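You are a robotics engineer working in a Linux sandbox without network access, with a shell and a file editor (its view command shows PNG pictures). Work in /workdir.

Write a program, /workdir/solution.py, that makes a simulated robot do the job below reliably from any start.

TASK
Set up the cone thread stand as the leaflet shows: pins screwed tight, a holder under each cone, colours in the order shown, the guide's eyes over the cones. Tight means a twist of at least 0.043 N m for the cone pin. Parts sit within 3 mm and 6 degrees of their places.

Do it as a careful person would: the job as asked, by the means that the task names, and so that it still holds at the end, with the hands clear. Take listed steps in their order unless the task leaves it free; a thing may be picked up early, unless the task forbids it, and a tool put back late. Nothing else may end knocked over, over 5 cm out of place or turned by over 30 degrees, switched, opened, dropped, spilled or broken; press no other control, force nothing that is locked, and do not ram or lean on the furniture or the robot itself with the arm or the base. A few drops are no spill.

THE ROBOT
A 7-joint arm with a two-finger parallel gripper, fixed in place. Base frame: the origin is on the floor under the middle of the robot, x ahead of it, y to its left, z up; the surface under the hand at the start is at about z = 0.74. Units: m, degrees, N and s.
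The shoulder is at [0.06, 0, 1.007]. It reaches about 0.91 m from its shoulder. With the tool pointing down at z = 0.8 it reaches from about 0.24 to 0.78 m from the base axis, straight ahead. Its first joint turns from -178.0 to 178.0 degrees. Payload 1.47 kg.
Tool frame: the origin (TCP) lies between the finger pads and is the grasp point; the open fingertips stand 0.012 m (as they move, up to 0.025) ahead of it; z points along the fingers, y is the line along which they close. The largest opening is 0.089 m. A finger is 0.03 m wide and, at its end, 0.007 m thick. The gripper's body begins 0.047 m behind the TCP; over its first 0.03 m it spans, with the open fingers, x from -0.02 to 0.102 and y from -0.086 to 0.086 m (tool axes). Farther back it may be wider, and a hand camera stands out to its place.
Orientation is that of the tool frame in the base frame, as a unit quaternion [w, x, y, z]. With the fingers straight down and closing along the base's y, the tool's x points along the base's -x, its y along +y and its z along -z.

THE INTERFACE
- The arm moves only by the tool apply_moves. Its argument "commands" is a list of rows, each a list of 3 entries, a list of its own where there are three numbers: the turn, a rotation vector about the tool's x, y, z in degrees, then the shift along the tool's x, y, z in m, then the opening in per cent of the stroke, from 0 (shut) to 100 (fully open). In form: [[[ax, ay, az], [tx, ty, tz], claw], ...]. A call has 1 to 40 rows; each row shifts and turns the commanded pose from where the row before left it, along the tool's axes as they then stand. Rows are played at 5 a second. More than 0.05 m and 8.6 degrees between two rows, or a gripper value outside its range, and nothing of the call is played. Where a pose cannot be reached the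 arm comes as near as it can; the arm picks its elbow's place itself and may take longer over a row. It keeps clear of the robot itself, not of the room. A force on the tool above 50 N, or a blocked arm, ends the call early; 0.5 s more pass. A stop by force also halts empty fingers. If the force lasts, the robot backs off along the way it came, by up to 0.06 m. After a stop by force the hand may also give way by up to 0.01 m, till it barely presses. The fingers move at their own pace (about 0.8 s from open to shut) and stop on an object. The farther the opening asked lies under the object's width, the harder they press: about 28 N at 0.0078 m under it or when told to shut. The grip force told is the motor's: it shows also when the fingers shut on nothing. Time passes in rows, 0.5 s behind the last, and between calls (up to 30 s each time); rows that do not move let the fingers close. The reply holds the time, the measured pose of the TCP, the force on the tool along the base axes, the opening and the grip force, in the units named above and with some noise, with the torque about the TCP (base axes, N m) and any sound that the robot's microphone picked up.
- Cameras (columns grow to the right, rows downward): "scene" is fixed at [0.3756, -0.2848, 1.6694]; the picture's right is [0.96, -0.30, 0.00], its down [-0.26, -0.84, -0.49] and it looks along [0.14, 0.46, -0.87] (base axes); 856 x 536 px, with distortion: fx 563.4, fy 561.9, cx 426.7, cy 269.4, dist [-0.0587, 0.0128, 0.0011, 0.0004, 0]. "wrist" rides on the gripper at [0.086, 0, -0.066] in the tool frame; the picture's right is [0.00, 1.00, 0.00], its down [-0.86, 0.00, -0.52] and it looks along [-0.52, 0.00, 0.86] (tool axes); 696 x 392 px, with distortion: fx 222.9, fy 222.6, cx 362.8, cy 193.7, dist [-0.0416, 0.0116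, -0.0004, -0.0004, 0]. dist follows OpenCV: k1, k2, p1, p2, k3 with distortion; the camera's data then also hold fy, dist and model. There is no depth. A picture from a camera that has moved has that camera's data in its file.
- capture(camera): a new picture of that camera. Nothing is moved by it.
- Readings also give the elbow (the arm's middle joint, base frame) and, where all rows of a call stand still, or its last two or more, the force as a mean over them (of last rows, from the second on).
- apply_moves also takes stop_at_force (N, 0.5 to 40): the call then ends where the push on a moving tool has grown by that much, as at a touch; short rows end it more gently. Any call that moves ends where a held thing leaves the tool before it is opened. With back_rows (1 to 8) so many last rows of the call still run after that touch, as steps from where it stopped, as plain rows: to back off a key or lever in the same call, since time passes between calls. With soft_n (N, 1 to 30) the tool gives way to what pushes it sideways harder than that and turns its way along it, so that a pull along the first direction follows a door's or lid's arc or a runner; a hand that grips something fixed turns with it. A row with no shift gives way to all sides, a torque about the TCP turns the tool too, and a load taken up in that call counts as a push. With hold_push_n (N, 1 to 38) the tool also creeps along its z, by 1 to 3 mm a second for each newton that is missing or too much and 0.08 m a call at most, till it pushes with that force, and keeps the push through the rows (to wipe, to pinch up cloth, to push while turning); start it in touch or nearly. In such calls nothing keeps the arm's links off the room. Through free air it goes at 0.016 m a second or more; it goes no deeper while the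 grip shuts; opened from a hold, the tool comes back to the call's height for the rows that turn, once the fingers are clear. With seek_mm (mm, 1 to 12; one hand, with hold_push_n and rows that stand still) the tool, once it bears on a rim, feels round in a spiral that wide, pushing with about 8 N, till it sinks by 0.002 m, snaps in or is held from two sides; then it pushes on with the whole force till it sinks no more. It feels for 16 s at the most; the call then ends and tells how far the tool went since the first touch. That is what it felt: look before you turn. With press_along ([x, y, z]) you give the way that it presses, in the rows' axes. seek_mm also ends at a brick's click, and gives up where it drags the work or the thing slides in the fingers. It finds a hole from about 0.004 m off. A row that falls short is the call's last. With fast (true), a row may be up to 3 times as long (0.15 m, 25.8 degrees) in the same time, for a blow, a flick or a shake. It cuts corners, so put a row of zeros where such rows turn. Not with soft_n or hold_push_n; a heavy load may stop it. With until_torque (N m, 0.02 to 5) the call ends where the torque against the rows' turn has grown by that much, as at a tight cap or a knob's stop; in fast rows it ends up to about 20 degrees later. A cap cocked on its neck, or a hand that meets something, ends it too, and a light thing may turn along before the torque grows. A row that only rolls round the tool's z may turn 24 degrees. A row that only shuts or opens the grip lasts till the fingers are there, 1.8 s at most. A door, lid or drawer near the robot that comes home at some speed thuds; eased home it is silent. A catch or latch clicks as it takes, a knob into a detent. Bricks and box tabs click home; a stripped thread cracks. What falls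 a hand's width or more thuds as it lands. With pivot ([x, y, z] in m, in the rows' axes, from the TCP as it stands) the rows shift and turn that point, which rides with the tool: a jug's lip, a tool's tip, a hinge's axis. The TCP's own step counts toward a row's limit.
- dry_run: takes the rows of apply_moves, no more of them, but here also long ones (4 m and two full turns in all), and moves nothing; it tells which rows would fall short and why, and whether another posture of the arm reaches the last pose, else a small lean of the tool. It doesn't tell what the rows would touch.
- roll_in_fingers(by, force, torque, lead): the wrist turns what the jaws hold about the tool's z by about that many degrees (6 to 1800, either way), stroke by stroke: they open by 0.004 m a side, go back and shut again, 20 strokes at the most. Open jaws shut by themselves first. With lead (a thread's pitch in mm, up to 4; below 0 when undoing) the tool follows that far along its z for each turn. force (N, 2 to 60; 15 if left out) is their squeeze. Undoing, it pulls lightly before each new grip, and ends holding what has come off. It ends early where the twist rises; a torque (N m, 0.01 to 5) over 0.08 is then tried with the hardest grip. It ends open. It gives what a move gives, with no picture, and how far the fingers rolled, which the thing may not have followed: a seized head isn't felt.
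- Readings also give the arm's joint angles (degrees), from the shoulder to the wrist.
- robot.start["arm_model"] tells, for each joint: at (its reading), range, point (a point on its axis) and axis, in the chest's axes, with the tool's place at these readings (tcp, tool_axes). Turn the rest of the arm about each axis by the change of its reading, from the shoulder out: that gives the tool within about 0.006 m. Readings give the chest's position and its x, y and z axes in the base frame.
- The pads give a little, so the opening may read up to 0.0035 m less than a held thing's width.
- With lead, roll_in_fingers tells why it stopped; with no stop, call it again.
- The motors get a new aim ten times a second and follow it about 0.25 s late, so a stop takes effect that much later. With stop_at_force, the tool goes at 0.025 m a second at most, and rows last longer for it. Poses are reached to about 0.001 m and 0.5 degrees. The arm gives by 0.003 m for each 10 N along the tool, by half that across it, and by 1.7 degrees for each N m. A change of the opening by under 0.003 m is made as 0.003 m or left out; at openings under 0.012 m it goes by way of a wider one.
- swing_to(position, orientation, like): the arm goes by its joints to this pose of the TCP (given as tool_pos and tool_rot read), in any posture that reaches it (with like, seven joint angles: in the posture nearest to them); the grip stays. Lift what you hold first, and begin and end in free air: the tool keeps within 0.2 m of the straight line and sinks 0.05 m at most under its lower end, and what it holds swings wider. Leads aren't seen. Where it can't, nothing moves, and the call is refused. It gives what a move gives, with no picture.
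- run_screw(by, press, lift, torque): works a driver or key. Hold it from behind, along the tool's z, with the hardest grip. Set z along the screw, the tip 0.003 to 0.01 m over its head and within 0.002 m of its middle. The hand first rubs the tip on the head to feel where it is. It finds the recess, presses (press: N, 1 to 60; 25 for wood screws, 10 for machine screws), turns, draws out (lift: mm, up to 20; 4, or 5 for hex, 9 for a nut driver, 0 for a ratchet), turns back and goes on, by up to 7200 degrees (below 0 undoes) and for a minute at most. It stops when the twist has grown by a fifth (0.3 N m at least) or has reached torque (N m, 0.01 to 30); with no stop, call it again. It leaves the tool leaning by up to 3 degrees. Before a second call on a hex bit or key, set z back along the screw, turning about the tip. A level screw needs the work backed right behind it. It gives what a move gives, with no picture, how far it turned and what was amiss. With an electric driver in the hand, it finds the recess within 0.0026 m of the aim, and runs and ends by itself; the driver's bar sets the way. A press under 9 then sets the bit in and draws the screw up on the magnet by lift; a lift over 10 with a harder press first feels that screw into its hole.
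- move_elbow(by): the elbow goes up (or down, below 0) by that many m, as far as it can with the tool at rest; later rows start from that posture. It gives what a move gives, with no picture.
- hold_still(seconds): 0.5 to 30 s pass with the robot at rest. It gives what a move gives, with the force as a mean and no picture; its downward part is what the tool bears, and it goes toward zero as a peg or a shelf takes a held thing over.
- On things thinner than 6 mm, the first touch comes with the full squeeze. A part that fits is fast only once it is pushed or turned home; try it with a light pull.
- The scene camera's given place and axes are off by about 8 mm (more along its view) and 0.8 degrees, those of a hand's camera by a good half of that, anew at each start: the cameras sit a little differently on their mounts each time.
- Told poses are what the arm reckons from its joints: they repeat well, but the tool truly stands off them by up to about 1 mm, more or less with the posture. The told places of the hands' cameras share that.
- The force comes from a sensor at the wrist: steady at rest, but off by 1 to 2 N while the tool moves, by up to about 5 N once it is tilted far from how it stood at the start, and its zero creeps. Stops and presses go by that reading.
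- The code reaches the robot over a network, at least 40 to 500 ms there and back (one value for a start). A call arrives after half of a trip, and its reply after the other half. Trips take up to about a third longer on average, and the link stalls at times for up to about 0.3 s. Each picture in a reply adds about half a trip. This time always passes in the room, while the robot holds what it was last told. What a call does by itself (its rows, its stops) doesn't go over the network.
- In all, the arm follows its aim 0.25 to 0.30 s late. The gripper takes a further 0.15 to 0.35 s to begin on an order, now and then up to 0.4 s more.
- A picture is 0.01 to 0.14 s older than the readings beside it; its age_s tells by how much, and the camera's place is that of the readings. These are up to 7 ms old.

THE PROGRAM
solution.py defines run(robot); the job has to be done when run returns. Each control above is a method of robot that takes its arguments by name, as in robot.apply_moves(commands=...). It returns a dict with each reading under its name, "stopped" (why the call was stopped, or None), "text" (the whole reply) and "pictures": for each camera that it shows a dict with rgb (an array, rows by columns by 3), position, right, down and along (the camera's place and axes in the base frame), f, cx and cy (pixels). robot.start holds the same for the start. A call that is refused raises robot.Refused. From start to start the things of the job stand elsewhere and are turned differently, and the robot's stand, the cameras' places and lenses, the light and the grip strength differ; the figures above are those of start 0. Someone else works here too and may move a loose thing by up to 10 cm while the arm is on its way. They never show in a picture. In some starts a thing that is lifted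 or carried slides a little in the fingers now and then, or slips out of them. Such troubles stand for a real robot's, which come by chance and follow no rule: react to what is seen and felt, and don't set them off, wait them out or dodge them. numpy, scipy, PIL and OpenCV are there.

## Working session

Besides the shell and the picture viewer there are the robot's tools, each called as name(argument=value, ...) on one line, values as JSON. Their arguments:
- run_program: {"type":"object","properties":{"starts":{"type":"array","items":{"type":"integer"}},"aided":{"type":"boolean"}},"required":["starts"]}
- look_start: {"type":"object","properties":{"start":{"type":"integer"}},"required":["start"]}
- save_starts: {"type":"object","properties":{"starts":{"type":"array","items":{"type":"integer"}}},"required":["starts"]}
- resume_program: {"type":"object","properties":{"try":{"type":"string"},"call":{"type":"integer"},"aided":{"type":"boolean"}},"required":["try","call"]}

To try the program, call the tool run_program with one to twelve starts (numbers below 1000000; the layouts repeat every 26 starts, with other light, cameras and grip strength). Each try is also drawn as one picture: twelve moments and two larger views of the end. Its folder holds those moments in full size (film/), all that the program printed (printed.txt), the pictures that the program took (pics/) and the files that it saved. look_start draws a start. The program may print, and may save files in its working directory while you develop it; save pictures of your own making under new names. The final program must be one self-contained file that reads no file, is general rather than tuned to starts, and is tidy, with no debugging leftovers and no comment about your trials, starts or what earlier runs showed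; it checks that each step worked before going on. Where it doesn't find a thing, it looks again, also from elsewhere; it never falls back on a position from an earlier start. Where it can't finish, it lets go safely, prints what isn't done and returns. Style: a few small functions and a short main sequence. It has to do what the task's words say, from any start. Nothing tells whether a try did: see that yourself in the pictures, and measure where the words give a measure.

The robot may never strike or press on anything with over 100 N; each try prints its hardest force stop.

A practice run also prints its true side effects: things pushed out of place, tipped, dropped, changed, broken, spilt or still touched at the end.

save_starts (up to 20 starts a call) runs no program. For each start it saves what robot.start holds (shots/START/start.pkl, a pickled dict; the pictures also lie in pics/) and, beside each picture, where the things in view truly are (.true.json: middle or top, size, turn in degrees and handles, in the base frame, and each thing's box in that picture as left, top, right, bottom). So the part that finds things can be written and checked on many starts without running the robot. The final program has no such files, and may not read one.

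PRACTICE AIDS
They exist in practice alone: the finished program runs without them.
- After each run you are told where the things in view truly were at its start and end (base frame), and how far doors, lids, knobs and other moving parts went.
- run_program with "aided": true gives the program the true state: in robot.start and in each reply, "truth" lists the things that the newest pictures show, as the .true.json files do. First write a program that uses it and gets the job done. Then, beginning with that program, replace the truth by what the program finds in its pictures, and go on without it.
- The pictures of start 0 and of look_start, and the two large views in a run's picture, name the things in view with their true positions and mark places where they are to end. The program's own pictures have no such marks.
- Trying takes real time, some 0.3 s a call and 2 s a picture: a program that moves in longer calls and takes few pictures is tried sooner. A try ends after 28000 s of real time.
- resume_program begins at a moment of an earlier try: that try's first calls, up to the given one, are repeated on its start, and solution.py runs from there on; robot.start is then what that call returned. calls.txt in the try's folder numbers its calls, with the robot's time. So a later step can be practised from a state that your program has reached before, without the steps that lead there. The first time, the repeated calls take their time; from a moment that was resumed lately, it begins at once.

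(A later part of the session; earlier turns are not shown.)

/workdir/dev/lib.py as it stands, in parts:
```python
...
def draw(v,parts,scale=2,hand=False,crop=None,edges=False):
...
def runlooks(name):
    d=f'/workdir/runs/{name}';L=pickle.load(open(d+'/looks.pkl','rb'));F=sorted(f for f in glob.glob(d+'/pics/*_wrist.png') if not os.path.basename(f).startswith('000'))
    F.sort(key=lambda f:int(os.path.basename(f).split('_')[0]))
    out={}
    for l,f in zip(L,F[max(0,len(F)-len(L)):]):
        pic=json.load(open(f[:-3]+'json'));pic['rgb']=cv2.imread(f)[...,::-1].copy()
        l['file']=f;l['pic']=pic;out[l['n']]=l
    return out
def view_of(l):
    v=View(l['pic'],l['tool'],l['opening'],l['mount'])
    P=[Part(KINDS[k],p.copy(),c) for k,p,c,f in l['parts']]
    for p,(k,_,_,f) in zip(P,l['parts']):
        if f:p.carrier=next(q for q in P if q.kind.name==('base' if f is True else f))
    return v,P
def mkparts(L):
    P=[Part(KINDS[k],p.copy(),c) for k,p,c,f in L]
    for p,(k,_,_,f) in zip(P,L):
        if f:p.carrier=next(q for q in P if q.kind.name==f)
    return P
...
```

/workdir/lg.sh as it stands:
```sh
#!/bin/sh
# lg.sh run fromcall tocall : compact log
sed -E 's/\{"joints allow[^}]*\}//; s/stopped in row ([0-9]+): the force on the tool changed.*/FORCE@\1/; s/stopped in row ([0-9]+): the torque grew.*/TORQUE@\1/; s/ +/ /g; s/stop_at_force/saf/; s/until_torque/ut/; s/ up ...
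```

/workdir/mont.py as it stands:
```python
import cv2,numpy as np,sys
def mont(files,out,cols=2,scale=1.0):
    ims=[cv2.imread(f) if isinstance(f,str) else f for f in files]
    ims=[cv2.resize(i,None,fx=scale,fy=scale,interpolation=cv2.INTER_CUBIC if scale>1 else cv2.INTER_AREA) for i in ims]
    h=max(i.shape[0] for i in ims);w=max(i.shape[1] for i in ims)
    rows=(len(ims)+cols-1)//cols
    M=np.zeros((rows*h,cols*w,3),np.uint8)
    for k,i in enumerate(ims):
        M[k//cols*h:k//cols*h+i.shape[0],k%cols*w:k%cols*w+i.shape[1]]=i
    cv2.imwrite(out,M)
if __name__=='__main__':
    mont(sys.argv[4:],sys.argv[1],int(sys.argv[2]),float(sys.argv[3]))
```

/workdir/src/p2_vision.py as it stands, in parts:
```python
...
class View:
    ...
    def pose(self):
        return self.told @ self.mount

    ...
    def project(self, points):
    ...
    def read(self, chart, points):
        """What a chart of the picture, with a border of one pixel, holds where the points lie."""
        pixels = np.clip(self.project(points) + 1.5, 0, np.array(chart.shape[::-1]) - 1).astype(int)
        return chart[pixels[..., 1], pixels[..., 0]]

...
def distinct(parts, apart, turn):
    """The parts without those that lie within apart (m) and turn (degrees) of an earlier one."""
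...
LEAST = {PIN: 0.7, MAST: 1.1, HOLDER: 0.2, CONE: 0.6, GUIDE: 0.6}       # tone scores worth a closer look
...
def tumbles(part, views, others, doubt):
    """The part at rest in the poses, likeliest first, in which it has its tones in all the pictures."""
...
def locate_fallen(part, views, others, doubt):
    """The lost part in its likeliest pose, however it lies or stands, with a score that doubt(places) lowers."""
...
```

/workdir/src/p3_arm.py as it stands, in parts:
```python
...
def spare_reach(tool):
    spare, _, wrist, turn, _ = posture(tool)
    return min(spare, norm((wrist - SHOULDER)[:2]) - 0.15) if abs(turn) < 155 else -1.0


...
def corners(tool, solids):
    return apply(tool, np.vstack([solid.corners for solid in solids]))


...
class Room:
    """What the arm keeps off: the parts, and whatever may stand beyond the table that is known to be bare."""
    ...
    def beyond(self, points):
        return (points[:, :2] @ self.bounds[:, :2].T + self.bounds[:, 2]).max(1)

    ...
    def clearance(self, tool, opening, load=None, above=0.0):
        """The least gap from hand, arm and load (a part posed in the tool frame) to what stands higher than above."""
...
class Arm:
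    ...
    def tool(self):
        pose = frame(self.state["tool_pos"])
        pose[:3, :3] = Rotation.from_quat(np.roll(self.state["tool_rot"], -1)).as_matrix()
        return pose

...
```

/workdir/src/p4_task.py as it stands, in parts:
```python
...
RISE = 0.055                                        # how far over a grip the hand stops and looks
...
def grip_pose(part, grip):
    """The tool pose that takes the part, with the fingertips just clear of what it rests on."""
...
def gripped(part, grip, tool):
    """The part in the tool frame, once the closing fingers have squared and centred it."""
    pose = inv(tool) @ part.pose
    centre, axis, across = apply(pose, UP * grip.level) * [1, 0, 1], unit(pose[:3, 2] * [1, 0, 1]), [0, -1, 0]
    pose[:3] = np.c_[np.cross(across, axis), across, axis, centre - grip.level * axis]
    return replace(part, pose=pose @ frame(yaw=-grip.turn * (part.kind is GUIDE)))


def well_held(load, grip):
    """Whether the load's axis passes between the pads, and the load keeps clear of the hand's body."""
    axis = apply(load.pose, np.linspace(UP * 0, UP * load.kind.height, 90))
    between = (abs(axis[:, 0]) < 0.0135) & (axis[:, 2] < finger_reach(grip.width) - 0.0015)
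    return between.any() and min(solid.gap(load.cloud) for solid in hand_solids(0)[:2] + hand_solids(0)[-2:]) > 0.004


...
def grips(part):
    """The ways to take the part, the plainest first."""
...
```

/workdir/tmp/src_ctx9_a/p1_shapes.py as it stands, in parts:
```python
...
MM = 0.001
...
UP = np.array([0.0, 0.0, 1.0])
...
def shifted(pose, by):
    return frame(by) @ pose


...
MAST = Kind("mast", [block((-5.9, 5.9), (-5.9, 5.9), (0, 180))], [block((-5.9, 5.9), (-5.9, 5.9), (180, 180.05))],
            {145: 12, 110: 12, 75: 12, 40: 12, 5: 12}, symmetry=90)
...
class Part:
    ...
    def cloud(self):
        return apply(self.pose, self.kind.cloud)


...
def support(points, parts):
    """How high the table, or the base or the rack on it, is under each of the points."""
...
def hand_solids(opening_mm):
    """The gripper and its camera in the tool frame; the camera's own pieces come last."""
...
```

run_program(starts=[0,1,2,3,4,5,6,7,8,9])

```text
start 0: the program ran to its end; ended at 1315 s after 687 calls; force stops 0; side effects: none; picture: runs/045_start0/film.png
truly, at the start (base frame, m): cone stand base middle [0.616, 0.157, 0.764], turned -89.0 degrees; cone holder middle [0.438, 0.192, 0.757], turned -43.0 degrees; thread cone middle [0.462, 0.02, 0.79], turned -26.0 degrees; cone holder middle [0.697, -0.035, 0.757], turned 73.0 degrees; thread cone middle [0.598, -0.036, 0.79], turned -150.0 degrees; cone holder middle [0.762, 0.109, 0.757], turned -82.0 degrees; thread cone middle [0.492, -0.134, 0.79], turned -65.0 degrees; square mast middle [0.65, 0.375, 0.834], turned -90.0 degrees; thread guide middle [0.584, 0.547, 0.753], turned -81.0 degrees; cone pin middle [0.51, 0.375, 0.784], turned -90.0 degrees; cone pin middle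 [0.555, 0.375, 0.784], turned -90.0 degrees; cone pin middle [0.6, 0.375, 0.784], turned -90.0 degrees
truly, at the end (base frame, m): cone stand base middle [0.616, 0.157, 0.764], turned -89.0 degrees; cone holder middle [0.596, 0.237, 0.775], turned -98.0 degrees; thread cone middle [0.596, 0.236, 0.812], turned -36.0 degrees; cone holder middle [0.598, 0.156, 0.775], turned -1.0 degrees; thread cone middle [0.598, 0.157, 0.812], turned -132.0 degrees; cone holder middle [0.599, 0.077, 0.775], turned -33.0 degrees; thread cone middle [0.599, 0.077, 0.812], turned 99.0 degrees; square mast middle [0.695, 0.115, 0.759], turned -25.0 degrees; thread guide middle [0.584, 0.547, 0.753], turned -81.0 degrees; cone pin middle [0.596, 0.236, 0.79], turned -73.0 degrees; cone pin middle [0.597, 0.156, 0.79], turned -59.0 degrees; cone stand leaflet middle [0.925, 0.276, 0.873], turned -90.0 degrees
Trying again, as the holder slipped out.
Trying again, as the holder slipped out.
Trying again, as the holder slipped out.
Trying again, as the cream cone slipped out.
Trying again, as the purple cone slipped out.
Trying again, as the orange cone slipped out.
Trying again, as the orange cone isn't where it was.
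Trying again, as the mast slipped out.
Trying again, as there is no way to take the mast.
Trying again, as there is no way to take the mast.
Trying again, as there is no way to take the mast.
Trying again, as there is no way to take the mast.
Trying again, as there is no way to take the mast.
Stopped, as the mast couldn't be fitted. Not fitted: mast, guide.
cpu 172 troubles [(315, 'the holder slipped out'), (315, 'search holder'), (348, 'the holder slipped out'), (348, 'search holder'), (389, 'search holder'), (423, 'the holder slipped out'), (423, 'search holder'), (457, 'the cream cone slipped out'), (457, 'search cone'), (485, 'search cone'), (530, 'the purple cone slipped out'), (530, 'search cone'), (558, 'search cone'), (591, 'the orange cone slipped out'), (591, 'search cone'), (622, 'search cone'), (629, "the orange cone isn't where it was"), (629, 'search cone'), (674, 'the mast slipped out'), (674, 'search mast'), (686, 'there is no way to take the mast'), (686, 'there is no way to take the mast'), (686, 'there is no way to take the mast'), (686, 'there is no way to take the mast'), (686, 'there is no way to take the mast'), (686, "the mast couldn't be fitted")]

start 1: the program ran to its end; ended at 1803 s after 893 calls; force stops 0; side effects: none; picture: runs/045_start1/film.png
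truly, at the start (base frame, m): cone stand base middle [0.659, 0.291, 0.764], turned 168.0 degrees; cone holder middle [0.402, 0.085, 0.757], turned 83.0 degrees; thread cone middle [0.721, 0.113, 0.79], turned 102.0 degrees; cone holder middle [0.601, 0.109, 0.757], turned 14.0 degrees; thread cone middle [0.406, -0.037, 0.79], turned 106.0 degrees; cone holder middle [0.512, 0.155, 0.757], turned 79.0 degrees; thread cone middle [0.657, -0.039, 0.79], turned -173.0 degrees; square mast middle [0.65, 0.475, 0.834], turned -90.0 degrees; thread guide middle [0.427, 0.453, 0.753], turned -100.0 degrees; cone pin middle [0.51, 0.475, 0.784], turned -90.0 degrees; cone pin middle [0.555, 0.475, 0.784], turned -90.0 degrees; cone pin middle [0.6, 0.475, 0.784], turned -90.0 degrees; plain roller middle [0.56, -0.11, 0.758], turned -90.0 degrees; leader roller middle [0.568, -0.166, 0.758], turned -90.0 degrees; leader roller middle [0.568, -0.222, 0.758], turned -90.0 degrees; plain roller middle [0.56, -0.278, 0.758], turned -90.0 degrees
truly, at the end (base frame, m): cone stand base middle [0.659, 0.291, 0.764], turned 168.0 degrees; cone holder middle [0.584, 0.326, 0.775], turned 71.0 degrees; thread cone middle [0.743, 0.293, 0.812], turned -148.0 degrees; cone holder middle [0.741, 0.292, 0.775], turned 12.0 degrees; thread cone middle [0.664, 0.311, 0.812], turned 109.0 degrees; cone holder middle [0.663, 0.309, 0.775], turned 166.0 degrees; thread cone middle [0.583, 0.326, 0.812], turned -142.0 degrees; square mast middle [0.65, 0.25, 0.848], turned -12.0 degrees; thread guide middle [0.656, 0.276, 0.93], turned 168.0 degrees; cone pin middle [0.741, 0.292, 0.79], turned -88.0 degrees; cone pin middle [0.663, 0.309, 0.79], turned -102.0 degrees; cone pin middle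 [0.585, 0.326, 0.79], turned -117.0 degrees; cone stand leaflet middle [0.924, 0.322, 0.873], turned -90.0 degrees
Trying again, as the holder isn't where it was.
Trying again, as the holder slipped out.
Trying again, as the holder slipped out.
Trying again, as the holder slipped out.
Trying again, as the cream cone slipped out.
Trying again, as the purple cone slipped out.
Trying again, as the orange cone slipped out.
Trying again, as the mast slipped out.
cpu 291 troubles [(369, "the holder isn't where it was"), (369, 'search holder'), (399, 'the holder slipped out'), (399, 'search holder'), (429, 'search holder'), (464, 'the holder slipped out'), (464, 'search holder'), (494, 'search holder'), (523, 'search holder'), (557, 'the holder slipped out'), (557, 'search holder'), (593, 'the cream cone slipped out'), (593, 'search cone'), (677, 'search cone'), (710, 'the purple cone slipped out'), (710, 'search cone'), (743, 'the orange cone slipped out'), (743, 'search cone'), (784, 'search cone'), (816, 'the mast slipped out'), (816, 'search mast'), (844, 'search mast')]

start 2: the program ran to its end; ended at 1068 s after 504 calls; force stops 0; side effects: none; picture: runs/045_start2/film.png
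truly, at the start (base frame, m): cone stand base middle [0.212, 0.625, 0.764], turned 133.0 degrees; cone holder middle [0.358, 0.295, 0.757], turned 61.0 degrees; thread cone middle [0.23, 0.435, 0.79], turned -142.0 degrees; cone holder middle [0.368, 0.433, 0.757], turned -10.0 degrees; thread cone middle [0.177, 0.333, 0.79], turned 24.0 degrees; cone holder middle [0.268, 0.74, 0.757], turned 163.0 degrees; thread cone middle [0.402, 0.557, 0.79], turned 13.0 degrees; square mast middle [0.088, 0.76, 0.834], turned -45.0 degrees; thread guide middle [0.037, 0.537, 0.753], turned 79.0 degrees; cone pin middle [-0.011, 0.661, 0.784], turned -45.0 degrees; cone pin middle [0.021, 0.693, 0.784], turned -45.0 degrees; cone pin middle [0.053, 0.725, 0.784], turned -45.0 degrees; plain roller middle [0.439, 0.283, 0.758], turned -45.0 degrees; leader roller middle [0.484, 0.249, 0.758], turned -45.0 degrees; leader roller middle [0.523, 0.209, 0.758], turned -45.0 degrees; plain roller middle [0.557, 0.164, 0.758], turned -45.0 degrees
truly, at the end (base frame, m): cone stand base middle [0.211, 0.625, 0.764], turned 133.0 degrees; cone holder middle [0.28, 0.58, 0.775], turned 74.0 degrees; thread cone middle [0.23, 0.434, 0.79], turned -143.0 degrees; cone holder middle [0.269, 0.471, 0.76], turned -3.0 degrees; thread cone middle [0.177, 0.333, 0.79], turned 24.0 degrees; cone holder middle [0.268, 0.74, 0.757], turned 163.0 degrees; thread cone middle [0.402, 0.557, 0.79], turned 13.0 degrees; square mast middle [0.088, 0.76, 0.834], turned -45.0 degrees; thread guide middle [0.037, 0.537, 0.753], turned 79.0 degrees; cone pin middle [0.28, 0.58, 0.79], turned -36.0 degrees; cone pin middle [0.225, 0.638, 0.79], turned -19.0 degrees; cone pin middle [0.171, 0.697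, 0.79], turned -25.0 degrees; leader roller middle [0.484, 0.249, 0.758], turned -45.0 degrees; plain roller middle [0.439, 0.283, 0.758], turned -45.0 degrees; leader roller middle [0.523, 0.209, 0.758], turned -45.0 degrees; plain roller middle [0.557, 0.164, 0.758], turned -45.0 degrees
Trying again, as the holder slipped out.
Trying again, as the holder slipped out.
Trying again, as there is no way to take the holder.
Trying again, as there is no way to take the holder.
Trying again, as there is no way to take the holder.
Trying again, as there is no way to take the holder.
Trying again, as there is no way to take the holder.
Stopped, as the holder couldn't be fitted. Not fitted: holder, holder, cream cone, purple cone, orange cone, mast, guide.
cpu 195 troubles [(333, 'the holder slipped out'), (333, 'search holder'), (373, 'the holder slipped out'), (373, 'search holder'), (503, 'there is no way to take the holder'), (503, 'there is no way to take the holder'), (503, 'there is no way to take the holder'), (503, 'there is no way to take the holder'), (503, 'there is no way to take the holder'), (503, "the holder couldn't be fitted")]

start 3: the program ran to its end; ended at 925 s after 451 calls; force stops 0; side effects: none; picture: runs/045_start3/film.png
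truly, at the start (base frame, m): cone stand base middle [0.572, 0.304, 0.764], turned -93.0 degrees; cone holder middle [0.541, 0.099, 0.757], turned 13.0 degrees; thread cone middle [0.721, 0.287, 0.79], turned 11.0 degrees; cone holder middle [0.426, 0.152, 0.757], turned -119.0 degrees; thread cone middle [0.426, 0.363, 0.79], turned 50.0 degrees; cone holder middle [0.718, 0.026, 0.757], turned -129.0 degrees; thread cone middle [0.565, 0.013, 0.79], turned -71.0 degrees; square mast middle [0.65, 0.475, 0.834], turned -90.0 degrees; thread guide middle [0.62, 0.652, 0.753], turned 176.0 degrees; cone pin middle [0.51, 0.475, 0.784], turned -90.0 degrees; cone pin middle [0.555, 0.475, 0.784], turned -90.0 degrees; cone pin middle [0.6, 0.475, 0.784], turned -90.0 degrees; plain roller middle [0.56, -0.11, 0.758], turned -90.0 degrees; leader roller middle [0.568, -0.166, 0.758], turned -90.0 degrees; leader roller middle [0.568, -0.222, 0.758], turned -90.0 degrees; plain roller middle [0.56, -0.278, 0.758], turned -90.0 degrees
truly, at the end (base frame, m): cone stand base middle [0.573, 0.304, 0.764], turned -93.0 degrees; cone holder middle [0.541, 0.099, 0.757], turned 13.0 degrees; thread cone middle [0.721, 0.287, 0.79], turned 11.0 degrees; cone holder middle [0.463, 0.324, 0.76], turned -118.0 degrees; thread cone middle [0.426, 0.364, 0.79], turned 50.0 degrees; cone holder middle [0.558, 0.385, 0.775], turned -152.0 degrees; thread cone middle [0.565, 0.013, 0.79], turned -71.0 degrees; square mast middle [0.65, 0.475, 0.834], turned -90.0 degrees; thread guide middle [0.62, 0.652, 0.753], turned 176.0 degrees; cone pin middle [0.558, 0.385, 0.79], turned -94.0 degrees; cone pin middle [0.554, 0.305, 0.79], turned -63.0 degrees; cone pin middle [0.549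, 0.225, 0.79], turned -78.0 degrees; cone stand leaflet middle [0.89, 0.363, 0.873], turned -95.0 degrees
Trying again, as the holder slipped out.
Trying again, as the holder isn't where it was.
Trying again, as the holder isn't where it was.
Trying again, as the holder isn't where it was.
Trying again, as the holder isn't where it was.
Trying again, as the holder slipped out.
Trying again, as there is no way to take the holder.
Trying again, as there is no way to take the holder.
Trying again, as there is no way to take the holder.
Trying again, as there is no way to take the holder.
Trying again, as there is no way to take the holder.
Stopped, as the holder couldn't be fitted. Not fitted: holder, holder, cream cone, purple cone, orange cone, mast, guide.
cpu 119 troubles [(316, 'the holder slipped out'), (316, 'search holder'), (323, "the holder isn't where it was"), (323, 'search holder'), (339, "the holder isn't where it was"), (339, 'search holder'), (359, "the holder isn't where it was"), (359, 'search holder'), (375, "the holder isn't where it was"), (375, 'search holder'), (403, 'search holder'), (437, 'the holder slipped out'), (437, 'search holder'), (450, 'there is no way to take the holder'), (450, 'there is no way to take the holder'), (450, 'there is no way to take the holder'), (450, 'there is no way to take the holder'), (450, 'there is no way to take the holder'), (450, "the holder couldn't be fitted")]

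start 4: the program ran to its end; ended at 1468 s after 744 calls; force stops 0; side effects: none; picture: runs/045_start4/film.png
truly, at the start (base frame, m): cone stand base middle [0.515, 0.236, 0.764], turned -118.0 degrees; cone holder middle [0.622, -0.016, 0.757], turned -56.0 degrees; thread cone middle [0.743, 0.355, 0.79], turned -12.0 degrees; cone holder middle [0.702, 0.151, 0.757], turned 92.0 degrees; thread cone middle [0.723, -0.055, 0.79], turned -173.0 degrees; cone holder middle [0.75, 0.061, 0.757], turned 142.0 degrees; thread cone middle [0.506, -0.037, 0.79], turned -62.0 degrees; square mast middle [0.65, 0.425, 0.834], turned -90.0 degrees; thread guide middle [0.54, 0.54, 0.753], turned 4.0 degrees; cone pin middle [0.51, 0.425, 0.784], turned -90.0 degrees; cone pin middle [0.555, 0.425, 0.784], turned -90.0 degrees; cone pin middle [0.6, 0.425, 0.784], turned -90.0 degrees; plain roller middle [0.56, -0.16, 0.758], turned -90.0 degrees; leader roller middle [0.568, -0.216, 0.758], turned -90.0 degrees; leader roller middle [0.568, -0.272, 0.758], turned -90.0 degrees; plain roller middle [0.56, -0.328, 0.758], turned -90.0 degrees
truly, at the end (base frame, m): cone stand base middle [0.515, 0.236, 0.764], turned -118.0 degrees; cone holder middle [0.499, 0.245, 0.775], turned -50.0 degrees; thread cone middle [0.535, 0.314, 0.812], turned -74.0 degrees; cone holder middle [0.536, 0.315, 0.775], turned 165.0 degrees; thread cone middle [0.5, 0.245, 0.812], turned -117.0 degrees; cone holder middle [0.461, 0.175, 0.775], turned 125.0 degrees; thread cone middle [0.462, 0.174, 0.812], turned 110.0 degrees; square mast middle [0.552, 0.216, 0.848], turned 152.0 degrees; thread guide middle [0.528, 0.228, 0.93], turned -118.0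 degrees; cone stand leaflet middle [0.924, 0.236, 0.873], turned -92.0 degrees
truly, parts that move: pink mailer right inner wall turns from 90 (shut) to 0 (open) degrees: 0 at the start, 0 to 0 on the way, 0 at the end
Trying again, as the holder slipped out.
Trying again, as the holder slipped out.
Trying again, as the holder slipped out.
Trying again, as the cream cone slipped out.
Trying again, as the purple cone slipped out.
Trying again, as the orange cone slipped out.
Trying again, as the orange cone slipped out.
Trying again, as the mast slipped out.
cpu 199 troubles [(326, 'the holder slipped out'), (326, 'search holder'), (371, 'the holder slipped out'), (371, 'search holder'), (410, 'the holder slipped out'), (410, 'search holder'), (455, 'the cream cone slipped out'), (455, 'search cone'), (536, 'search cone'), (569, 'the purple cone slipped out'), (569, 'search cone'), (602, 'the orange cone slipped out'), (602, 'search cone'), (631, 'search cone'), (657, 'the orange cone slipped out'), (657, 'search cone'), (689, 'the mast slipped out'), (689, 'search mast')]

start 5: the program ran to its end; ended at 2351 s after 1047 calls; force stops 0; side effects: none; picture: runs/045_start5/film.png
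truly, at the start (base frame, m): cone stand base middle [0.611, 0.219, 0.764], turned 84.0 degrees; cone holder middle [0.546, -0.01, 0.757], turned 46.0 degrees; thread cone middle [0.747, 0.339, 0.79], turned -84.0 degrees; cone holder middle [0.444, -0.004, 0.757], turned 152.0 degrees; thread cone middle [0.64, 0.043, 0.79], turned -87.0 degrees; cone holder middle [0.76, -0.102, 0.757], turned -80.0 degrees; thread cone middle [0.483, 0.106, 0.79], turned 157.0 degrees; square mast middle [0.65, 0.425, 0.834], turned -90.0 degrees; thread guide middle [0.599, 0.557, 0.753], turned -115.0 degrees; cone pin middle [0.51, 0.425, 0.784], turned -90.0 degrees; cone pin middle [0.555, 0.425, 0.784], turned -90.0 degrees; cone pin middle [0.6, 0.425, 0.784], turned -90.0 degrees
truly, at the end (base frame, m): cone stand base middle [0.607, 0.218, 0.764], turned 82.0 degrees; cone holder middle [0.626, 0.215, 0.775], turned -125.0 degrees; thread cone middle [0.615, 0.137, 0.812], turned 140.0 degrees; cone holder middle [0.614, 0.136, 0.775], turned 9.0 degrees; thread cone middle [0.626, 0.216, 0.812], turned 21.0 degrees; cone holder middle [0.637, 0.294, 0.775], turned 4.0 degrees; thread cone middle [0.637, 0.294, 0.812], turned -152.0 degrees; square mast middle [0.566, 0.224, 0.848], turned -98.0 degrees; thread guide middle [0.592, 0.22, 0.931], turned 82.0 degrees; cone pin middle [0.614, 0.136, 0.79], turned 50.0 degrees; cone pin middle [0.625, 0.215, 0.79], turned -69.0 degrees; cone stand leaflet middle [0.923, 0.275, 0.873], turned -92.0 degrees
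truly, parts that move: pink mailer right inner wall turns from 90 (shut) to 0 (open) degrees: 0 at the start, 0 to 0 on the way, 0 at the end
Trying again, as the pin slipped out.
Trying again, as the pin didn't go in.
Trying again, as the pin didn't go in.
Trying again, as the holder slipped out.
Trying again, as the holder slipped out.
Trying again, as the holder slipped out.
Trying again, as the cream cone slipped out.
Trying again, as the purple cone slipped out.
Trying again, as the orange cone slipped out.
Trying again, as the mast slipped out.
cpu 316 troubles [(43, 'the pin slipped out'), (43, 'search pin'), (137, "the pin didn't go in"), (201, "the pin didn't go in"), (210, 'search pin'), (517, 'the holder slipped out'), (517, 'search holder'), (613, 'search holder'), (642, 'search holder'), (678, 'the holder slipped out'), (678, 'search holder'), (758, 'search holder'), (796, 'the holder slipped out'), (796, 'search holder'), (835, 'the cream cone slipped out'), (835, 'search cone'), (876, 'search cone'), (922, 'the purple cone slipped out'), (922, 'search cone'), (955, 'the orange cone slipped out'), (955, 'search cone'), (987, 'the mast slipped out'), (987, 'search mast')]

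start 6: the program ran to its end; ended at 1944 s after 870 calls; force stops 0; side effects: none; picture: runs/045_start6/film.png
truly, at the start (base frame, m): cone stand base middle [0.261, 0.448, 0.764], turned 39.0 degrees; cone holder middle [0.523, 0.316, 0.757], turned -96.0 degrees; thread cone middle [0.418, 0.364, 0.79], turned 123.0 degrees; cone holder middle [0.328, 0.3, 0.757], turned 155.0 degrees; thread cone middle [0.388, 0.211, 0.79], turned -12.0 degrees; cone holder middle [0.419, 0.597, 0.757], turned -138.0 degrees; thread cone middle [0.566, 0.399, 0.79], turned 33.0 degrees; square mast middle [0.23, 0.619, 0.834], turned -45.0 degrees; thread guide middle [0.094, 0.639, 0.753], turned 18.0 degrees; cone pin middle [0.131, 0.52, 0.784], turned -45.0 degrees; cone pin middle [0.163, 0.552, 0.784], turned -45.0 degrees; cone pin middle [0.194, 0.583, 0.784], turned -45.0 degrees; binding pack middle [-0.117, 0.711, 0.748], turned 39.0 degrees; address label middle [0.03, 0.851, 0.815], turned -45.0 degrees
truly, at the end (base frame, m): cone stand base middle [0.261, 0.448, 0.764], turned 39.0 degrees; cone holder middle [0.335, 0.484, 0.775], turned -49.0 degrees; thread cone middle [0.21, 0.384, 0.812], turned -16.0 degrees; cone holder middle [0.211, 0.383, 0.775], turned -3.0 degrees; thread cone middle [0.274, 0.435, 0.812], turned -65.0 degrees; cone holder middle [0.273, 0.434, 0.775], turned 134.0 degrees; thread cone middle [0.336, 0.483, 0.812], turned 45.0 degrees; square mast middle [0.235, 0.48, 0.848], turned -141.0 degrees; thread guide middle [0.252, 0.459, 0.931], turned 39.0 degrees; cone pin middle [0.273, 0.433, 0.79], turned -53.0 degrees; cone pin middle [0.335, 0.484, 0.79], turned -82.0 degrees; cone stand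 leaflet middle [0.539, 0.691, 0.873], turned -44.0 degrees
truly, parts that move: pink mailer right inner wall turns from 90 (shut) to 0 (open) degrees: 0 at the start, 0 to 0 on the way, 0 at the end
Trying again, as the holder slipped out.
Trying again, as the holder slipped out.
Trying again, as the holder slipped out.
Trying again, as the cream cone slipped out.
Trying again, as the purple cone slipped out.
Trying again, as the orange cone slipped out.
Trying again, as the mast slipped out.
cpu 246 troubles [(339, 'the holder slipped out'), (339, 'search holder'), (367, 'search holder'), (396, 'search holder'), (431, 'the holder slipped out'), (431, 'search holder'), (459, 'search holder'), (497, 'the holder slipped out'), (497, 'search holder'), (527, 'search holder'), (562, 'the cream cone slipped out'), (562, 'search cone'), (593, 'search cone'), (626, 'the purple cone slipped out'), (626, 'search cone'), (666, 'search cone'), (699, 'the orange cone slipped out'), (699, 'search cone'), (731, 'the mast slipped out'), (731, 'search mast')]

start 7: the program ran to its end; ended at 858 s after 428 calls; force stops 0; side effects: none; picture: runs/045_start7/film.png
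truly, at the start (base frame, m): cone stand base middle [0.547, 0.238, 0.764], turned -86.0 degrees; cone holder middle [0.507, 0.0, 0.757], turned 125.0 degrees; thread cone middle [0.434, 0.087, 0.79], turned 88.0 degrees; cone holder middle [0.677, 0.132, 0.757], turned 140.0 degrees; thread cone middle [0.661, -0.056, 0.79], turned 146.0 degrees; cone holder middle [0.365, -0.052, 0.757], turned 178.0 degrees; thread cone middle [0.392, 0.323, 0.79], turned 122.0 degrees; square mast middle [0.6, 0.425, 0.834], turned -90.0 degrees; thread guide middle [0.415, 0.503, 0.753], turned 2.0 degrees; cone pin middle [0.46, 0.425, 0.784], turned -90.0 degrees; cone pin middle [0.505, 0.425, 0.784], turned -90.0 degrees; cone pin middle [0.55, 0.425, 0.784], turned -90.0 degrees; plain roller middle [0.51, -0.16, 0.758], turned -90.0 degrees; leader roller middle [0.518, -0.216, 0.758], turned -90.0 degrees; leader roller middle [0.518, -0.272, 0.758], turned -90.0 degrees; plain roller middle [0.51, -0.328, 0.758], turned -90.0 degrees
truly, at the end (base frame, m): cone stand base middle [0.547, 0.238, 0.764], turned -86.0 degrees; cone holder middle [0.505, -0.005, 0.757], turned 129.0 degrees; thread cone middle [0.434, 0.087, 0.79], turned 88.0 degrees; cone holder middle [0.522, 0.317, 0.775], turned 128.0 degrees; thread cone middle [0.661, -0.056, 0.79], turned 146.0 degrees; cone holder middle [0.501, 0.042, 0.76], turned 100.0 degrees; thread cone middle [0.392, 0.323, 0.79], turned 122.0 degrees; square mast middle [0.6, 0.425, 0.834], turned -90.0 degrees; thread guide middle [0.415, 0.503, 0.753], turned 2.0 degrees; cone pin middle [0.522, 0.316, 0.79], turned -85.0 degrees; cone pin middle [0.528, 0.237, 0.79], turned -70.0 degrees; cone pin middle [0.534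, 0.157, 0.79], turned -71.0 degrees; cone stand leaflet middle [0.851, 0.168, 0.873], turned -85.0 degrees; plain roller middle [0.51, -0.16, 0.758], turned -90.0 degrees; leader roller middle [0.518, -0.216, 0.758], turned -90.0 degrees
truly, parts that move: pink mailer right inner wall turns from 90 (shut) to 0 (open) degrees: 0 at the start, 0 to 0 on the way, 0 at the end
Trying again, as the holder slipped out.
Trying again, as the holder slipped out.
Trying again, as there is no way to take the holder.
Trying again, as there is no way to take the holder.
Trying again, as there is no way to take the holder.
Trying again, as there is no way to take the holder.
Trying again, as there is no way to take the holder.
Stopped, as the holder couldn't be fitted. Not fitted: holder, holder, cream cone, purple cone, orange cone, mast, guide.
cpu 88 troubles [(346, 'the holder slipped out'), (346, 'search holder'), (380, 'search holder'), (414, 'the holder slipped out'), (414, 'search holder'), (427, 'there is no way to take the holder'), (427, 'there is no way to take the holder'), (427, 'there is no way to take the holder'), (427, 'there is no way to take the holder'), (427, 'there is no way to take the holder'), (427, "the holder couldn't be fitted")]

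start 8: the program ran to its end; ended at 1394 s after 687 calls; force stops 0; side effects: none; picture: runs/045_start8/film.png
truly, at the start (base frame, m): cone stand base middle [0.562, 0.254, 0.764], turned -147.0 degrees; cone holder middle [0.559, 0.056, 0.757], turned 145.0 degrees; thread cone middle [0.695, -0.015, 0.79], turned -105.0 degrees; cone holder middle [0.459, 0.047, 0.757], turned 118.0 degrees; thread cone middle [0.389, 0.472, 0.79], turned 132.0 degrees; cone holder middle [0.356, 0.162, 0.757], turned 92.0 degrees; thread cone middle [0.675, 0.078, 0.79], turned -102.0 degrees; square mast middle [0.6, 0.475, 0.834], turned -90.0 degrees; thread guide middle [0.649, 0.622, 0.753], turned -165.0 degrees; cone pin middle [0.46, 0.475, 0.784], turned -90.0 degrees; cone pin middle [0.505, 0.475, 0.784], turned -90.0 degrees; cone pin middle [0.55, 0.475, 0.784], turned -90.0 degrees
truly, at the end (base frame, m): cone stand base middle [0.562, 0.254, 0.764], turned -147.0 degrees; cone holder middle [0.484, 0.228, 0.775], turned -132.0 degrees; thread cone middle [0.62, 0.314, 0.812], turned -161.0 degrees; cone holder middle [0.619, 0.314, 0.775], turned -110.0 degrees; thread cone middle [0.552, 0.271, 0.812], turned 113.0 degrees; cone holder middle [0.552, 0.271, 0.775], turned 10.0 degrees; thread cone middle [0.485, 0.228, 0.812], turned -85.0 degrees; square mast middle [0.584, 0.22, 0.848], turned -57.0 degrees; thread guide middle [0.569, 0.242, 0.93], turned -147.0 degrees; cone pin middle [0.619, 0.313, 0.79], turned -72.0 degrees; cone pin middle [0.551, 0.27, 0.79], turned -87.0 degrees; cone pin middle [0.484, 0.227, 0.79], turned -73.0 degrees; cone stand leaflet middle [0.879, 0.325, 0.873], turned -89.0 degrees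; plain roller middle [0.509, -0.114, 0.758], turned -90.0 degrees
Trying again, as the holder slipped out.
Trying again, as the holder slipped out.
Trying again, as the holder slipped out.
Trying again, as the cream cone slipped out.
Trying again, as the purple cone slipped out.
Trying again, as the orange cone slipped out.
Trying again, as the mast slipped out.
cpu 160 troubles [(315, 'the holder slipped out'), (315, 'search holder'), (343, 'search holder'), (377, 'the holder slipped out'), (377, 'search holder'), (411, 'the holder slipped out'), (411, 'search holder'), (445, 'the cream cone slipped out'), (445, 'search cone'), (485, 'search cone'), (530, 'the purple cone slipped out'), (530, 'search cone'), (563, 'the orange cone slipped out'), (563, 'search cone'), (595, 'the mast slipped out'), (595, 'search mast')]

start 9: the program ran to its end; ended at 2632 s after 1447 calls; force stops 0; side effects: none; picture: runs/045_start9/film.png
truly, at the start (base frame, m): cone stand base middle [0.596, 0.384, 0.764], turned 179.0 degrees; cone holder middle [0.402, 0.219, 0.757], turned 165.0 degrees; thread cone middle [0.509, 0.218, 0.79], turned 32.0 degrees; cone holder middle [0.649, 0.044, 0.757], turned 72.0 degrees; thread cone middle [0.367, 0.324, 0.79], turned 36.0 degrees; cone holder middle [0.617, 0.259, 0.757], turned 76.0 degrees; thread cone middle [0.437, 0.113, 0.79], turned -67.0 degrees; square mast middle [0.6, 0.475, 0.834], turned -90.0 degrees; thread guide middle [0.513, 0.645, 0.753], turned 107.0 degrees; cone pin middle [0.46, 0.475, 0.784], turned -90.0 degrees; cone pin middle [0.505, 0.475, 0.784], turned -90.0 degrees; cone pin middle [0.55, 0.475, 0.784], turned -90.0 degrees; plain roller middle [0.51, -0.11, 0.758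], turned -90.0 degrees; leader roller middle [0.518, -0.166, 0.758], turned -90.0 degrees; leader roller middle [0.518, -0.222, 0.758], turned -90.0 degrees; plain roller middle [0.51, -0.278, 0.758], turned -90.0 degrees
truly, at the end (base frame, m): cone stand base middle [0.597, 0.384, 0.764], turned 179.0 degrees; cone holder middle [0.517, 0.404, 0.775], turned 104.0 degrees; thread cone middle [0.678, 0.404, 0.812], turned 63.0 degrees; cone holder middle [0.677, 0.403, 0.775], turned 127.0 degrees; thread cone middle [0.598, 0.405, 0.812], turned -51.0 degrees; cone holder middle [0.597, 0.403, 0.775], turned -135.0 degrees; thread cone middle [0.516, 0.404, 0.812], turned 65.0 degrees; square mast middle [0.552, 0.428, 0.783], turned 22.0 degrees; thread guide middle [0.513, 0.645, 0.753], turned 107.0 degrees; cone pin middle [0.517, 0.404, 0.79], turned -135.0 degrees; cone stand leaflet middle [0.874, 0.29, 0.873], turned -90.0 degrees
truly, parts that move: pink mailer right inner wall turns from 90 (shut) to 0 (open) degrees: 0 at the start, 0 to 0 on the way, 0 at the end
Trying again, as the holder slipped out.
Trying again, as the holder slipped out.
Trying again, as the holder slipped out.
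Trying again, as the cream cone slipped out.
Trying again, as the purple cone slipped out.
Trying again, as the orange cone slipped out.
Trying again, as the mast slipped out.
Trying again, as the mast wasn't found.
Trying again, as the mast wasn't found.
Trying again, as the mast wasn't found.
Trying again, as the mast wasn't found.
Trying again, as the mast wasn't found.
Stopped, as the mast couldn't be fitted. Not fitted: mast, guide.
cpu 343 troubles [(563, 'the holder slipped out'), (563, 'search holder'), (592, 'search holder'), (626, 'the holder slipped out'), (626, 'search holder'), (662, 'the holder slipped out'), (662, 'search holder'), (690, 'search holder'), (729, 'the cream cone slipped out'), (729, 'search cone'), (762, 'the purple cone slipped out'), (762, 'search cone'), (807, 'the orange cone slipped out'), (807, 'search cone'), (837, 'search cone'), (881, 'the mast slipped out'), (881, 'search mast'), (992, "the mast wasn't found"), (992, 'search mast'), (1105, "the mast wasn't found"), (1105, 'search mast'), (1220, "the mast wasn't found"), (1220, 'search mast'), (1333, "the mast wasn't found"), (1333, 'search mast'), (1446, "the mast wasn't found"), (1446, "the mast couldn't be fitted")]
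```

```bash
cd /workdir && export OMP_NUM_THREADS=1 && ./lg.sh 045_start2 373 503 170 | grep -E "score|next_leg|DROP" | head -16; echo; ./lg.sh 045_start3 316 403 170 | grep -vE " \. |review|recognise" | head -32;  python3 - <<'E'
exec(open('/workdir/dev/lib.py').read())
ims=[]
for run,n,c in (('045_start2',385,[.269,.471,.76]),('045_start3',450,[.463,.324,.76]),('045_start7',427,[.501,.042,.76]),('045_start0',686,[.695,.115,.759]),('045_start9',893,[.552,.428,.783]),('045_start3',323,None)):
    L=runlooks(run);ns=[k for k in L if k<=n][-4:];V=[view_of(L[k]) for k in ns]
    if c is None:V=V[-1:];c=V[0][0].tool[:3,3]-UP*.06
    v,P=min(V,key=lambda vp:norm(vp[0].project(np.array(c))-[360,130]))
    ims.append(draw(v,[],2,crop=(c,100)))
cv2.imwrite('tmp/m.png',np.vstack([np.hstack(ims[:3]),np.hstack(ims[3:])]))
E
```

```text
 781.9 #386 -> holder[265.1 486.9 765.7] y102.5 up100 LOST score 0.30 mid [268.7 470.5 762.6] [] cpu13.3
 811.0 #399 -> holder[264.6 487.4 765.7] y102.5 up100 LOST score 0.28 mid [268.3 471. 762.7] [] cpu17.0
 842.6 #411 -> holder[265.1 487.3 765.7] y98.7 up103 LOST score 0.22 mid [267.6 470.8 761.8] [] cpu12.0
 870.2 #424 -> holder[265.5 486.4 765.5] y97.1 up106 LOST score 0.35 mid [267.5 470.1 760.7] [] cpu14.6
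 902.5 #439 -> holder[265.4 487.2 765.6] y98.5 up104 LOST score 0.23 mid [267.9 470.7 761.6] [] cpu15.7
 937.3 #454 -> holder[262.6 470.5 769.2] y-62.0 up106 LOST score 0.23 mid [254.9 485. 764.4] [] cpu10.8
 963.1 #466 -> holder[265.7 487.1 765.6] y98.2 up104 LOST score 0.42 mid [268.1 470.7 761.4] [] cpu16.2
 995.7 #479 -> holder[264.5 487.1 765.6] y97.7 up104 LOST score 0.48 mid [266.7 470.6 761.5] [] cpu11.7
1022.7 #491 -> holder[263.4 496.7 775.8] y129.1 up112 LOST score 0.25 mid [273.4 484.4 769.4] [] cpu13.4
1051.8 #503 -> holder[400.4 227.7 765.7] y-171.8 up97 LOST score 0.23 mid [417.2 230.1 763.8] [] cpu12.4
1051.8 #503 next_leg holder[265.7 487.1 765.6] y98.2 up104 place[224. 637.5 758. ]
1051.8 #503 next_leg holder[265.7 487.1 765.6] y98.2 up104 place[224. 637.5 758. ]
1051.8 #503 next_leg holder[265.7 487.1 765.6] y98.2 up104 place[224. 637.5 758. ]
1051.8 #503 next_leg holder[265.7 487.1 765.6] y98.2 up104 place[224. 637.5 758. ]
1051.8 #503 next_leg holder[265.7 487.1 765.6] y98.2 up104 place[224. 637.5 758. ]

 649.5 #316 !! TROUBLE the holder slipped out 0.85
 649.5 #316 search holder[650.4 251.4 844.8] y24.4 LOST
 649.5 #317 -> ['holder[658.7 241.2 740. ] y0.0 by 106'] cpu0.2
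 649.5 #317 -> holder[658.7 241.2 740. ] y0.0 None
 649.5 #317 next_leg holder[658.7 241.2 740. ] y0.0 place[559.2 384.6 758. ]
 649.5 #317 -> ['grip(turn0 t15 L11 o67 s0 c4.0)', 'place[559.2 384.6 758. ]'] cpu0.4
 649.5 #317 take holder[658.7 241.2 740. ] y0.0 grip(turn0 t15 L11 o67 s0 c4.0)
 649.5 #317 reach_round holder[658.7 241.2 740. ] y0.0 grip(turn0 t15 L11 o67 s0 c4.0)
 653.1 #320 -> [] cpu0.8
 653.1 #320 confirm holder[658.7 241.2 740. ] y0.0
 653.1 #320 -> holder[657.8 242.8 740. ] y0.0 cpu0.1
 653.1 #320 -> holder[657.8 242.8 740. ] y0.0 0.4
 658.7 #323 confirm holder[657.8 242.8 740. ] y0.0 2
 658.7 #323 -> holder[656.6 243.2 740. ] y0.0 cpu0.1
 658.7 #323 !! TROUBLE the holder isn't where it was 0.16
 658.7 #323 search holder[657.8 242.8 740. ] y0.0 LOST
 658.7 #324 -> [] cpu0.0
 658.7 #324 scan holder[657.8 242.8 740. ] y0.0 LOST [657.8 242.8 757.1]
 678.2 #336 -> ['purplecone[425.6 364.6 740. ] y0.0 by 4', 'holder[659.2 243.9 740. ] y0.0 up0 by 2'] cpu6.4
 678.2 #336 -> holder[659.2 243.9 740. ] y0.0 score 1.00 mid [659.2 243.9 757.1] [] cpu6.8
 678.2 #336 -> holder[659.2 243.9 740. ] y0.0 None
 678.2 #336 next_leg holder[659.2 243.9 740. ] y0.0 place[559.2 384.6 758. ]
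 678.2 #336 -> ['grip(turn0 t0 L11 o67 s0 c5.2)', 'place[559.2 384.6 758. ]'] cpu0.4
 678.2 #336 take holder[659.2 243.9 740. ] y0.0 grip(turn0 t0 L11 o67 s0 c5.2)
 678.2 #336 reach_round holder[659.2 243.9 740. ] y0.0 grip(turn0 t0 L11 o67 s0 c5.2)
 692.1 #339 -> [] cpu1.3
 692.1 #339 confirm holder[659.2 243.9 740. ] y0.0
 692.1 #339 -> holder[656.6 242.9 740. ] y0.0 cpu0.1
 692.1 #339 !! TROUBLE the holder isn't where it was 0.33
 692.1 #339 search holder[659.2 243.9 740. ] y0.0 LOST
 692.1 #340 -> [] cpu0.2
 692.1 #340 scan holder[659.2 243.9 740. ] y0.0 LOST [659.2 243.9 757.1]
```

View /workdir/tmp/m.png

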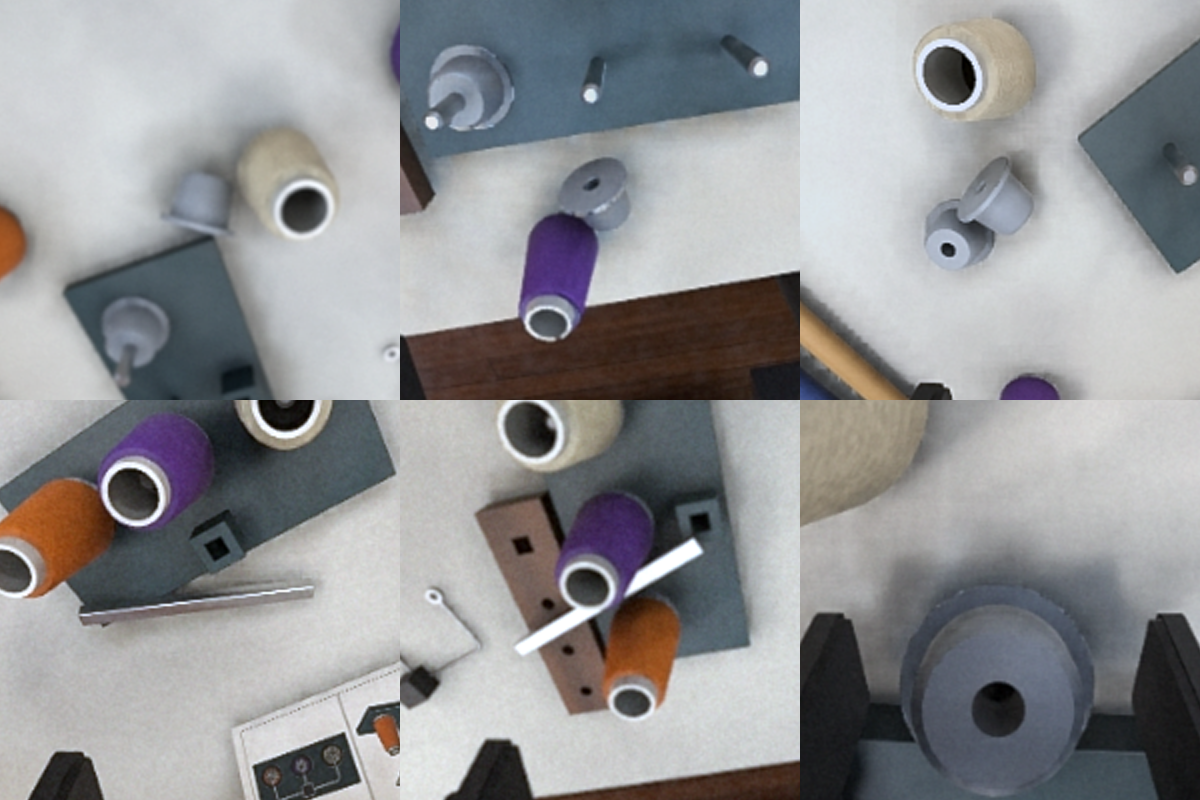

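```bash
cd /workdir && export OMP_NUM_THREADS=1 && ./lg.sh 045_start3 340 403 150 | grep -E "score|grip\(.*place|TROUBLE|-> holder.* 0\.[0-9]+$|load moved"; ./lg.sh 045_start9 881 992 170 | grep -E "score" | head -4; ./lg.sh 045_start0 674 686 170 | grep -E "score"; cat > tmp/d14.py <<'E'
exec(open('/workdir/dev/lib.py').read())
np.set_printoptions(precision=1)
def case(run,n,kind):
    L=runlooks(run);ns=[k for k in L if k<=n][-4:];V=[view_of(L[k])[0] for k in ns];l=L[ns[-1]];P=mkparts(l['parts']);p=next(p for p,x in zip(P,l['lost']) if x and p.kind is kind)
    O=[q for q in P if q is not p];room=Room(O,l['bare']);spot=V[0].tool[:3,3]
    return V,p,O,l,lambda pl:(6*room.beyond(pl)).clip(0,.5)+norm((pl-spot)[:,:2],axis=1)
def why(p,O,l):
    room=Room(O,np.vstack([l['bare'],p.cloud[:,:2]]));R=[]
    for g in grips(p):
        t=grip_pose(p,g);pts=corners(t,hand_solids(round(g.opening/MM)))
        R.append((round(min(room.clearance(shifted(t,UP*h),g.opening,above=pts[:,2].min()) for h in (0,.025,.05,.08))*1e3,1),round((pts[:,2]-support(pts,O)).min()*1e3,1),round(min(spare_reach(t),spare_reach(shifted(t,UP*RISE)))*1e3),g.turn,g.tilt,g.level,round(g.opening*1e3),bool(well_held(gripped(p,g,t),g))))
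    for r in sorted(R,reverse=True)[:8]:print([float(x) for x in r])
if __name__=='__main__':
    V,p,O,l,doubt=case('045_start0',686,MAST);f=locate_fallen(p,V,O,doubt);print(f.score,f.position*1e3,f.middle*1e3);why(f,O,l)
    V,p,O,l,doubt=case('045_start9',893,MAST);print([(round(r.score,2),r.middle*1e3,r.pose[:3,2]*100) for r in distinct(tumbles(p,V,O,doubt),.02,180)[:3]])
    LEAST[MAST]=.3;f=locate_fallen(p,V,O,doubt);print(f.score,f.position*1e3,f.middle*1e3);why(f,O,l)
E
python3 tmp/d14.py
```

```text
 713.8 #353 -> holder[658.7 243.7 740. ] y0.0 score 1.00 mid [658.7 243.7 757.1] [] cpu6.9
 713.8 #353 -> ['grip(turn345 t15 L11 o67 s0 c6.0)', 'place[559.2 384.6 758. ]'] cpu0.4
 728.1 #356 -> holder[658.2 243.4 740. ] y0.0 0.42
 733.9 #359 !! TROUBLE the holder isn't where it was 0.27
 752.9 #372 -> holder[660.4 240.8 740. ] y0.0 score 1.00 mid [660.4 240.8 757.1] [] cpu6.5
 752.9 #372 -> ['grip(turn165 t0 L11 o67 s0 c6.0)', 'place[559.2 384.6 758. ]'] cpu0.5
 763.0 #375 !! TROUBLE the holder isn't where it was 0.13
 781.0 #388 -> holder[647.2 243.6 750.5] y-2.5 up24 LOST score 0.78 mid [654.2 243.3 766.1] [] cpu9.3
 781.0 #388 -> ['grip(turn30 t15 L11 o67 s0 c4.8)', 'place[619.6 120.2 740. ] table y0'] cpu1.7
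 812.0 #398 -> load moved [-1.7 -1.4 -0. ] lean 35.0 y0.4 [0.36, 0.14, 0.1, 0.1, 0.0, 0.0, 0.0, 0.0, 0.0, 0.0] [] est mid [620. 119.6 798.3]
1747.7 #893 -> mast[572.6 361.5 759.3] y54.3 up13 LOST score 0.19 mid [584.2 377.7 847.1] [] cpu5.2
1767.8 #906 -> mast[571. 366.7 759.2] y38.9 up11 LOST score 0.21 mid [585. 377.9 847.4] [] cpu4.5
1789.2 #920 -> mast[476.5 346.3 919.5] y44.3 up173 LOST score 0.13 mid [469. 339. 830.1] [] cpu4.2
1812.4 #935 -> mast[625.9 509.7 752.6] y-0.2 up92 LOST score 0.15 mid [535.9 510. 749.3] [] cpu4.7
1306.2 #686 -> mast[731. 194. 750.3] y-113.2 up84 LOST score 0.57 mid [695.8 111.8 760. ] [] cpu5.8
0.5739483532132501 [731.  194.3 748.8] [696.  112.1 759.5]
[17.6, 4.2, -55.0, 0.0, 30.0, 0.005, 24.0, 1.0]
[16.2, 4.2, -9.0, 180.0, -15.0, 0.005, 24.0, 1.0]
[16.2, 4.2, -9.0, 0.0, 15.0, 0.005, 24.0, 1.0]
[12.2, 4.2, 36.0, 180.0, 0.0, 0.005, 24.0, 1.0]
[12.2, 4.2, 36.0, 0.0, 0.0, 0.005, 24.0, 1.0]
[10.9, 5.3, -9.0, 180.0, -15.0, 0.005, 40.0, 1.0]
[10.9, 5.3, -9.0, 0.0, 15.0, 0.005, 40.0, 1.0]
[10.7, 5.2, -55.0, 0.0, 30.0, 0.005, 40.0, 1.0]
[(np.float64(0.75), array([583.3, 379.5, 847.2]), array([12.8, 17.6, 97.6])), (np.float64(0.62), array([564.4, 365.9, 847. ]), array([ 22.6,  -2.2, -97.4]))]
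0.394732308108158 [588.9 367.8 759.4] [568.1 367.3 846.9]
[50.0, 146.5, 66.0, 180.0, 0.0, 0.145, 40.0, 1.0]
[50.0, 146.5, 66.0, 0.0, 0.0, 0.145, 40.0, 1.0]
[50.0, 145.6, 9.0, 180.0, -15.0, 0.145, 40.0, 1.0]
[50.0, 145.6, 9.0, 0.0, 15.0, 0.145, 40.0, 1.0]
[50.0, 145.4, 66.0, 180.0, 0.0, 0.145, 24.0, 1.0]
[50.0, 145.4, 66.0, 0.0, 0.0, 0.145, 24.0, 1.0]
[50.0, 144.5, 9.0, 180.0, -15.0, 0.145, 24.0, 1.0]
[50.0, 144.5, 9.0, 0.0, 15.0, 0.145, 24.0, 1.0]
```

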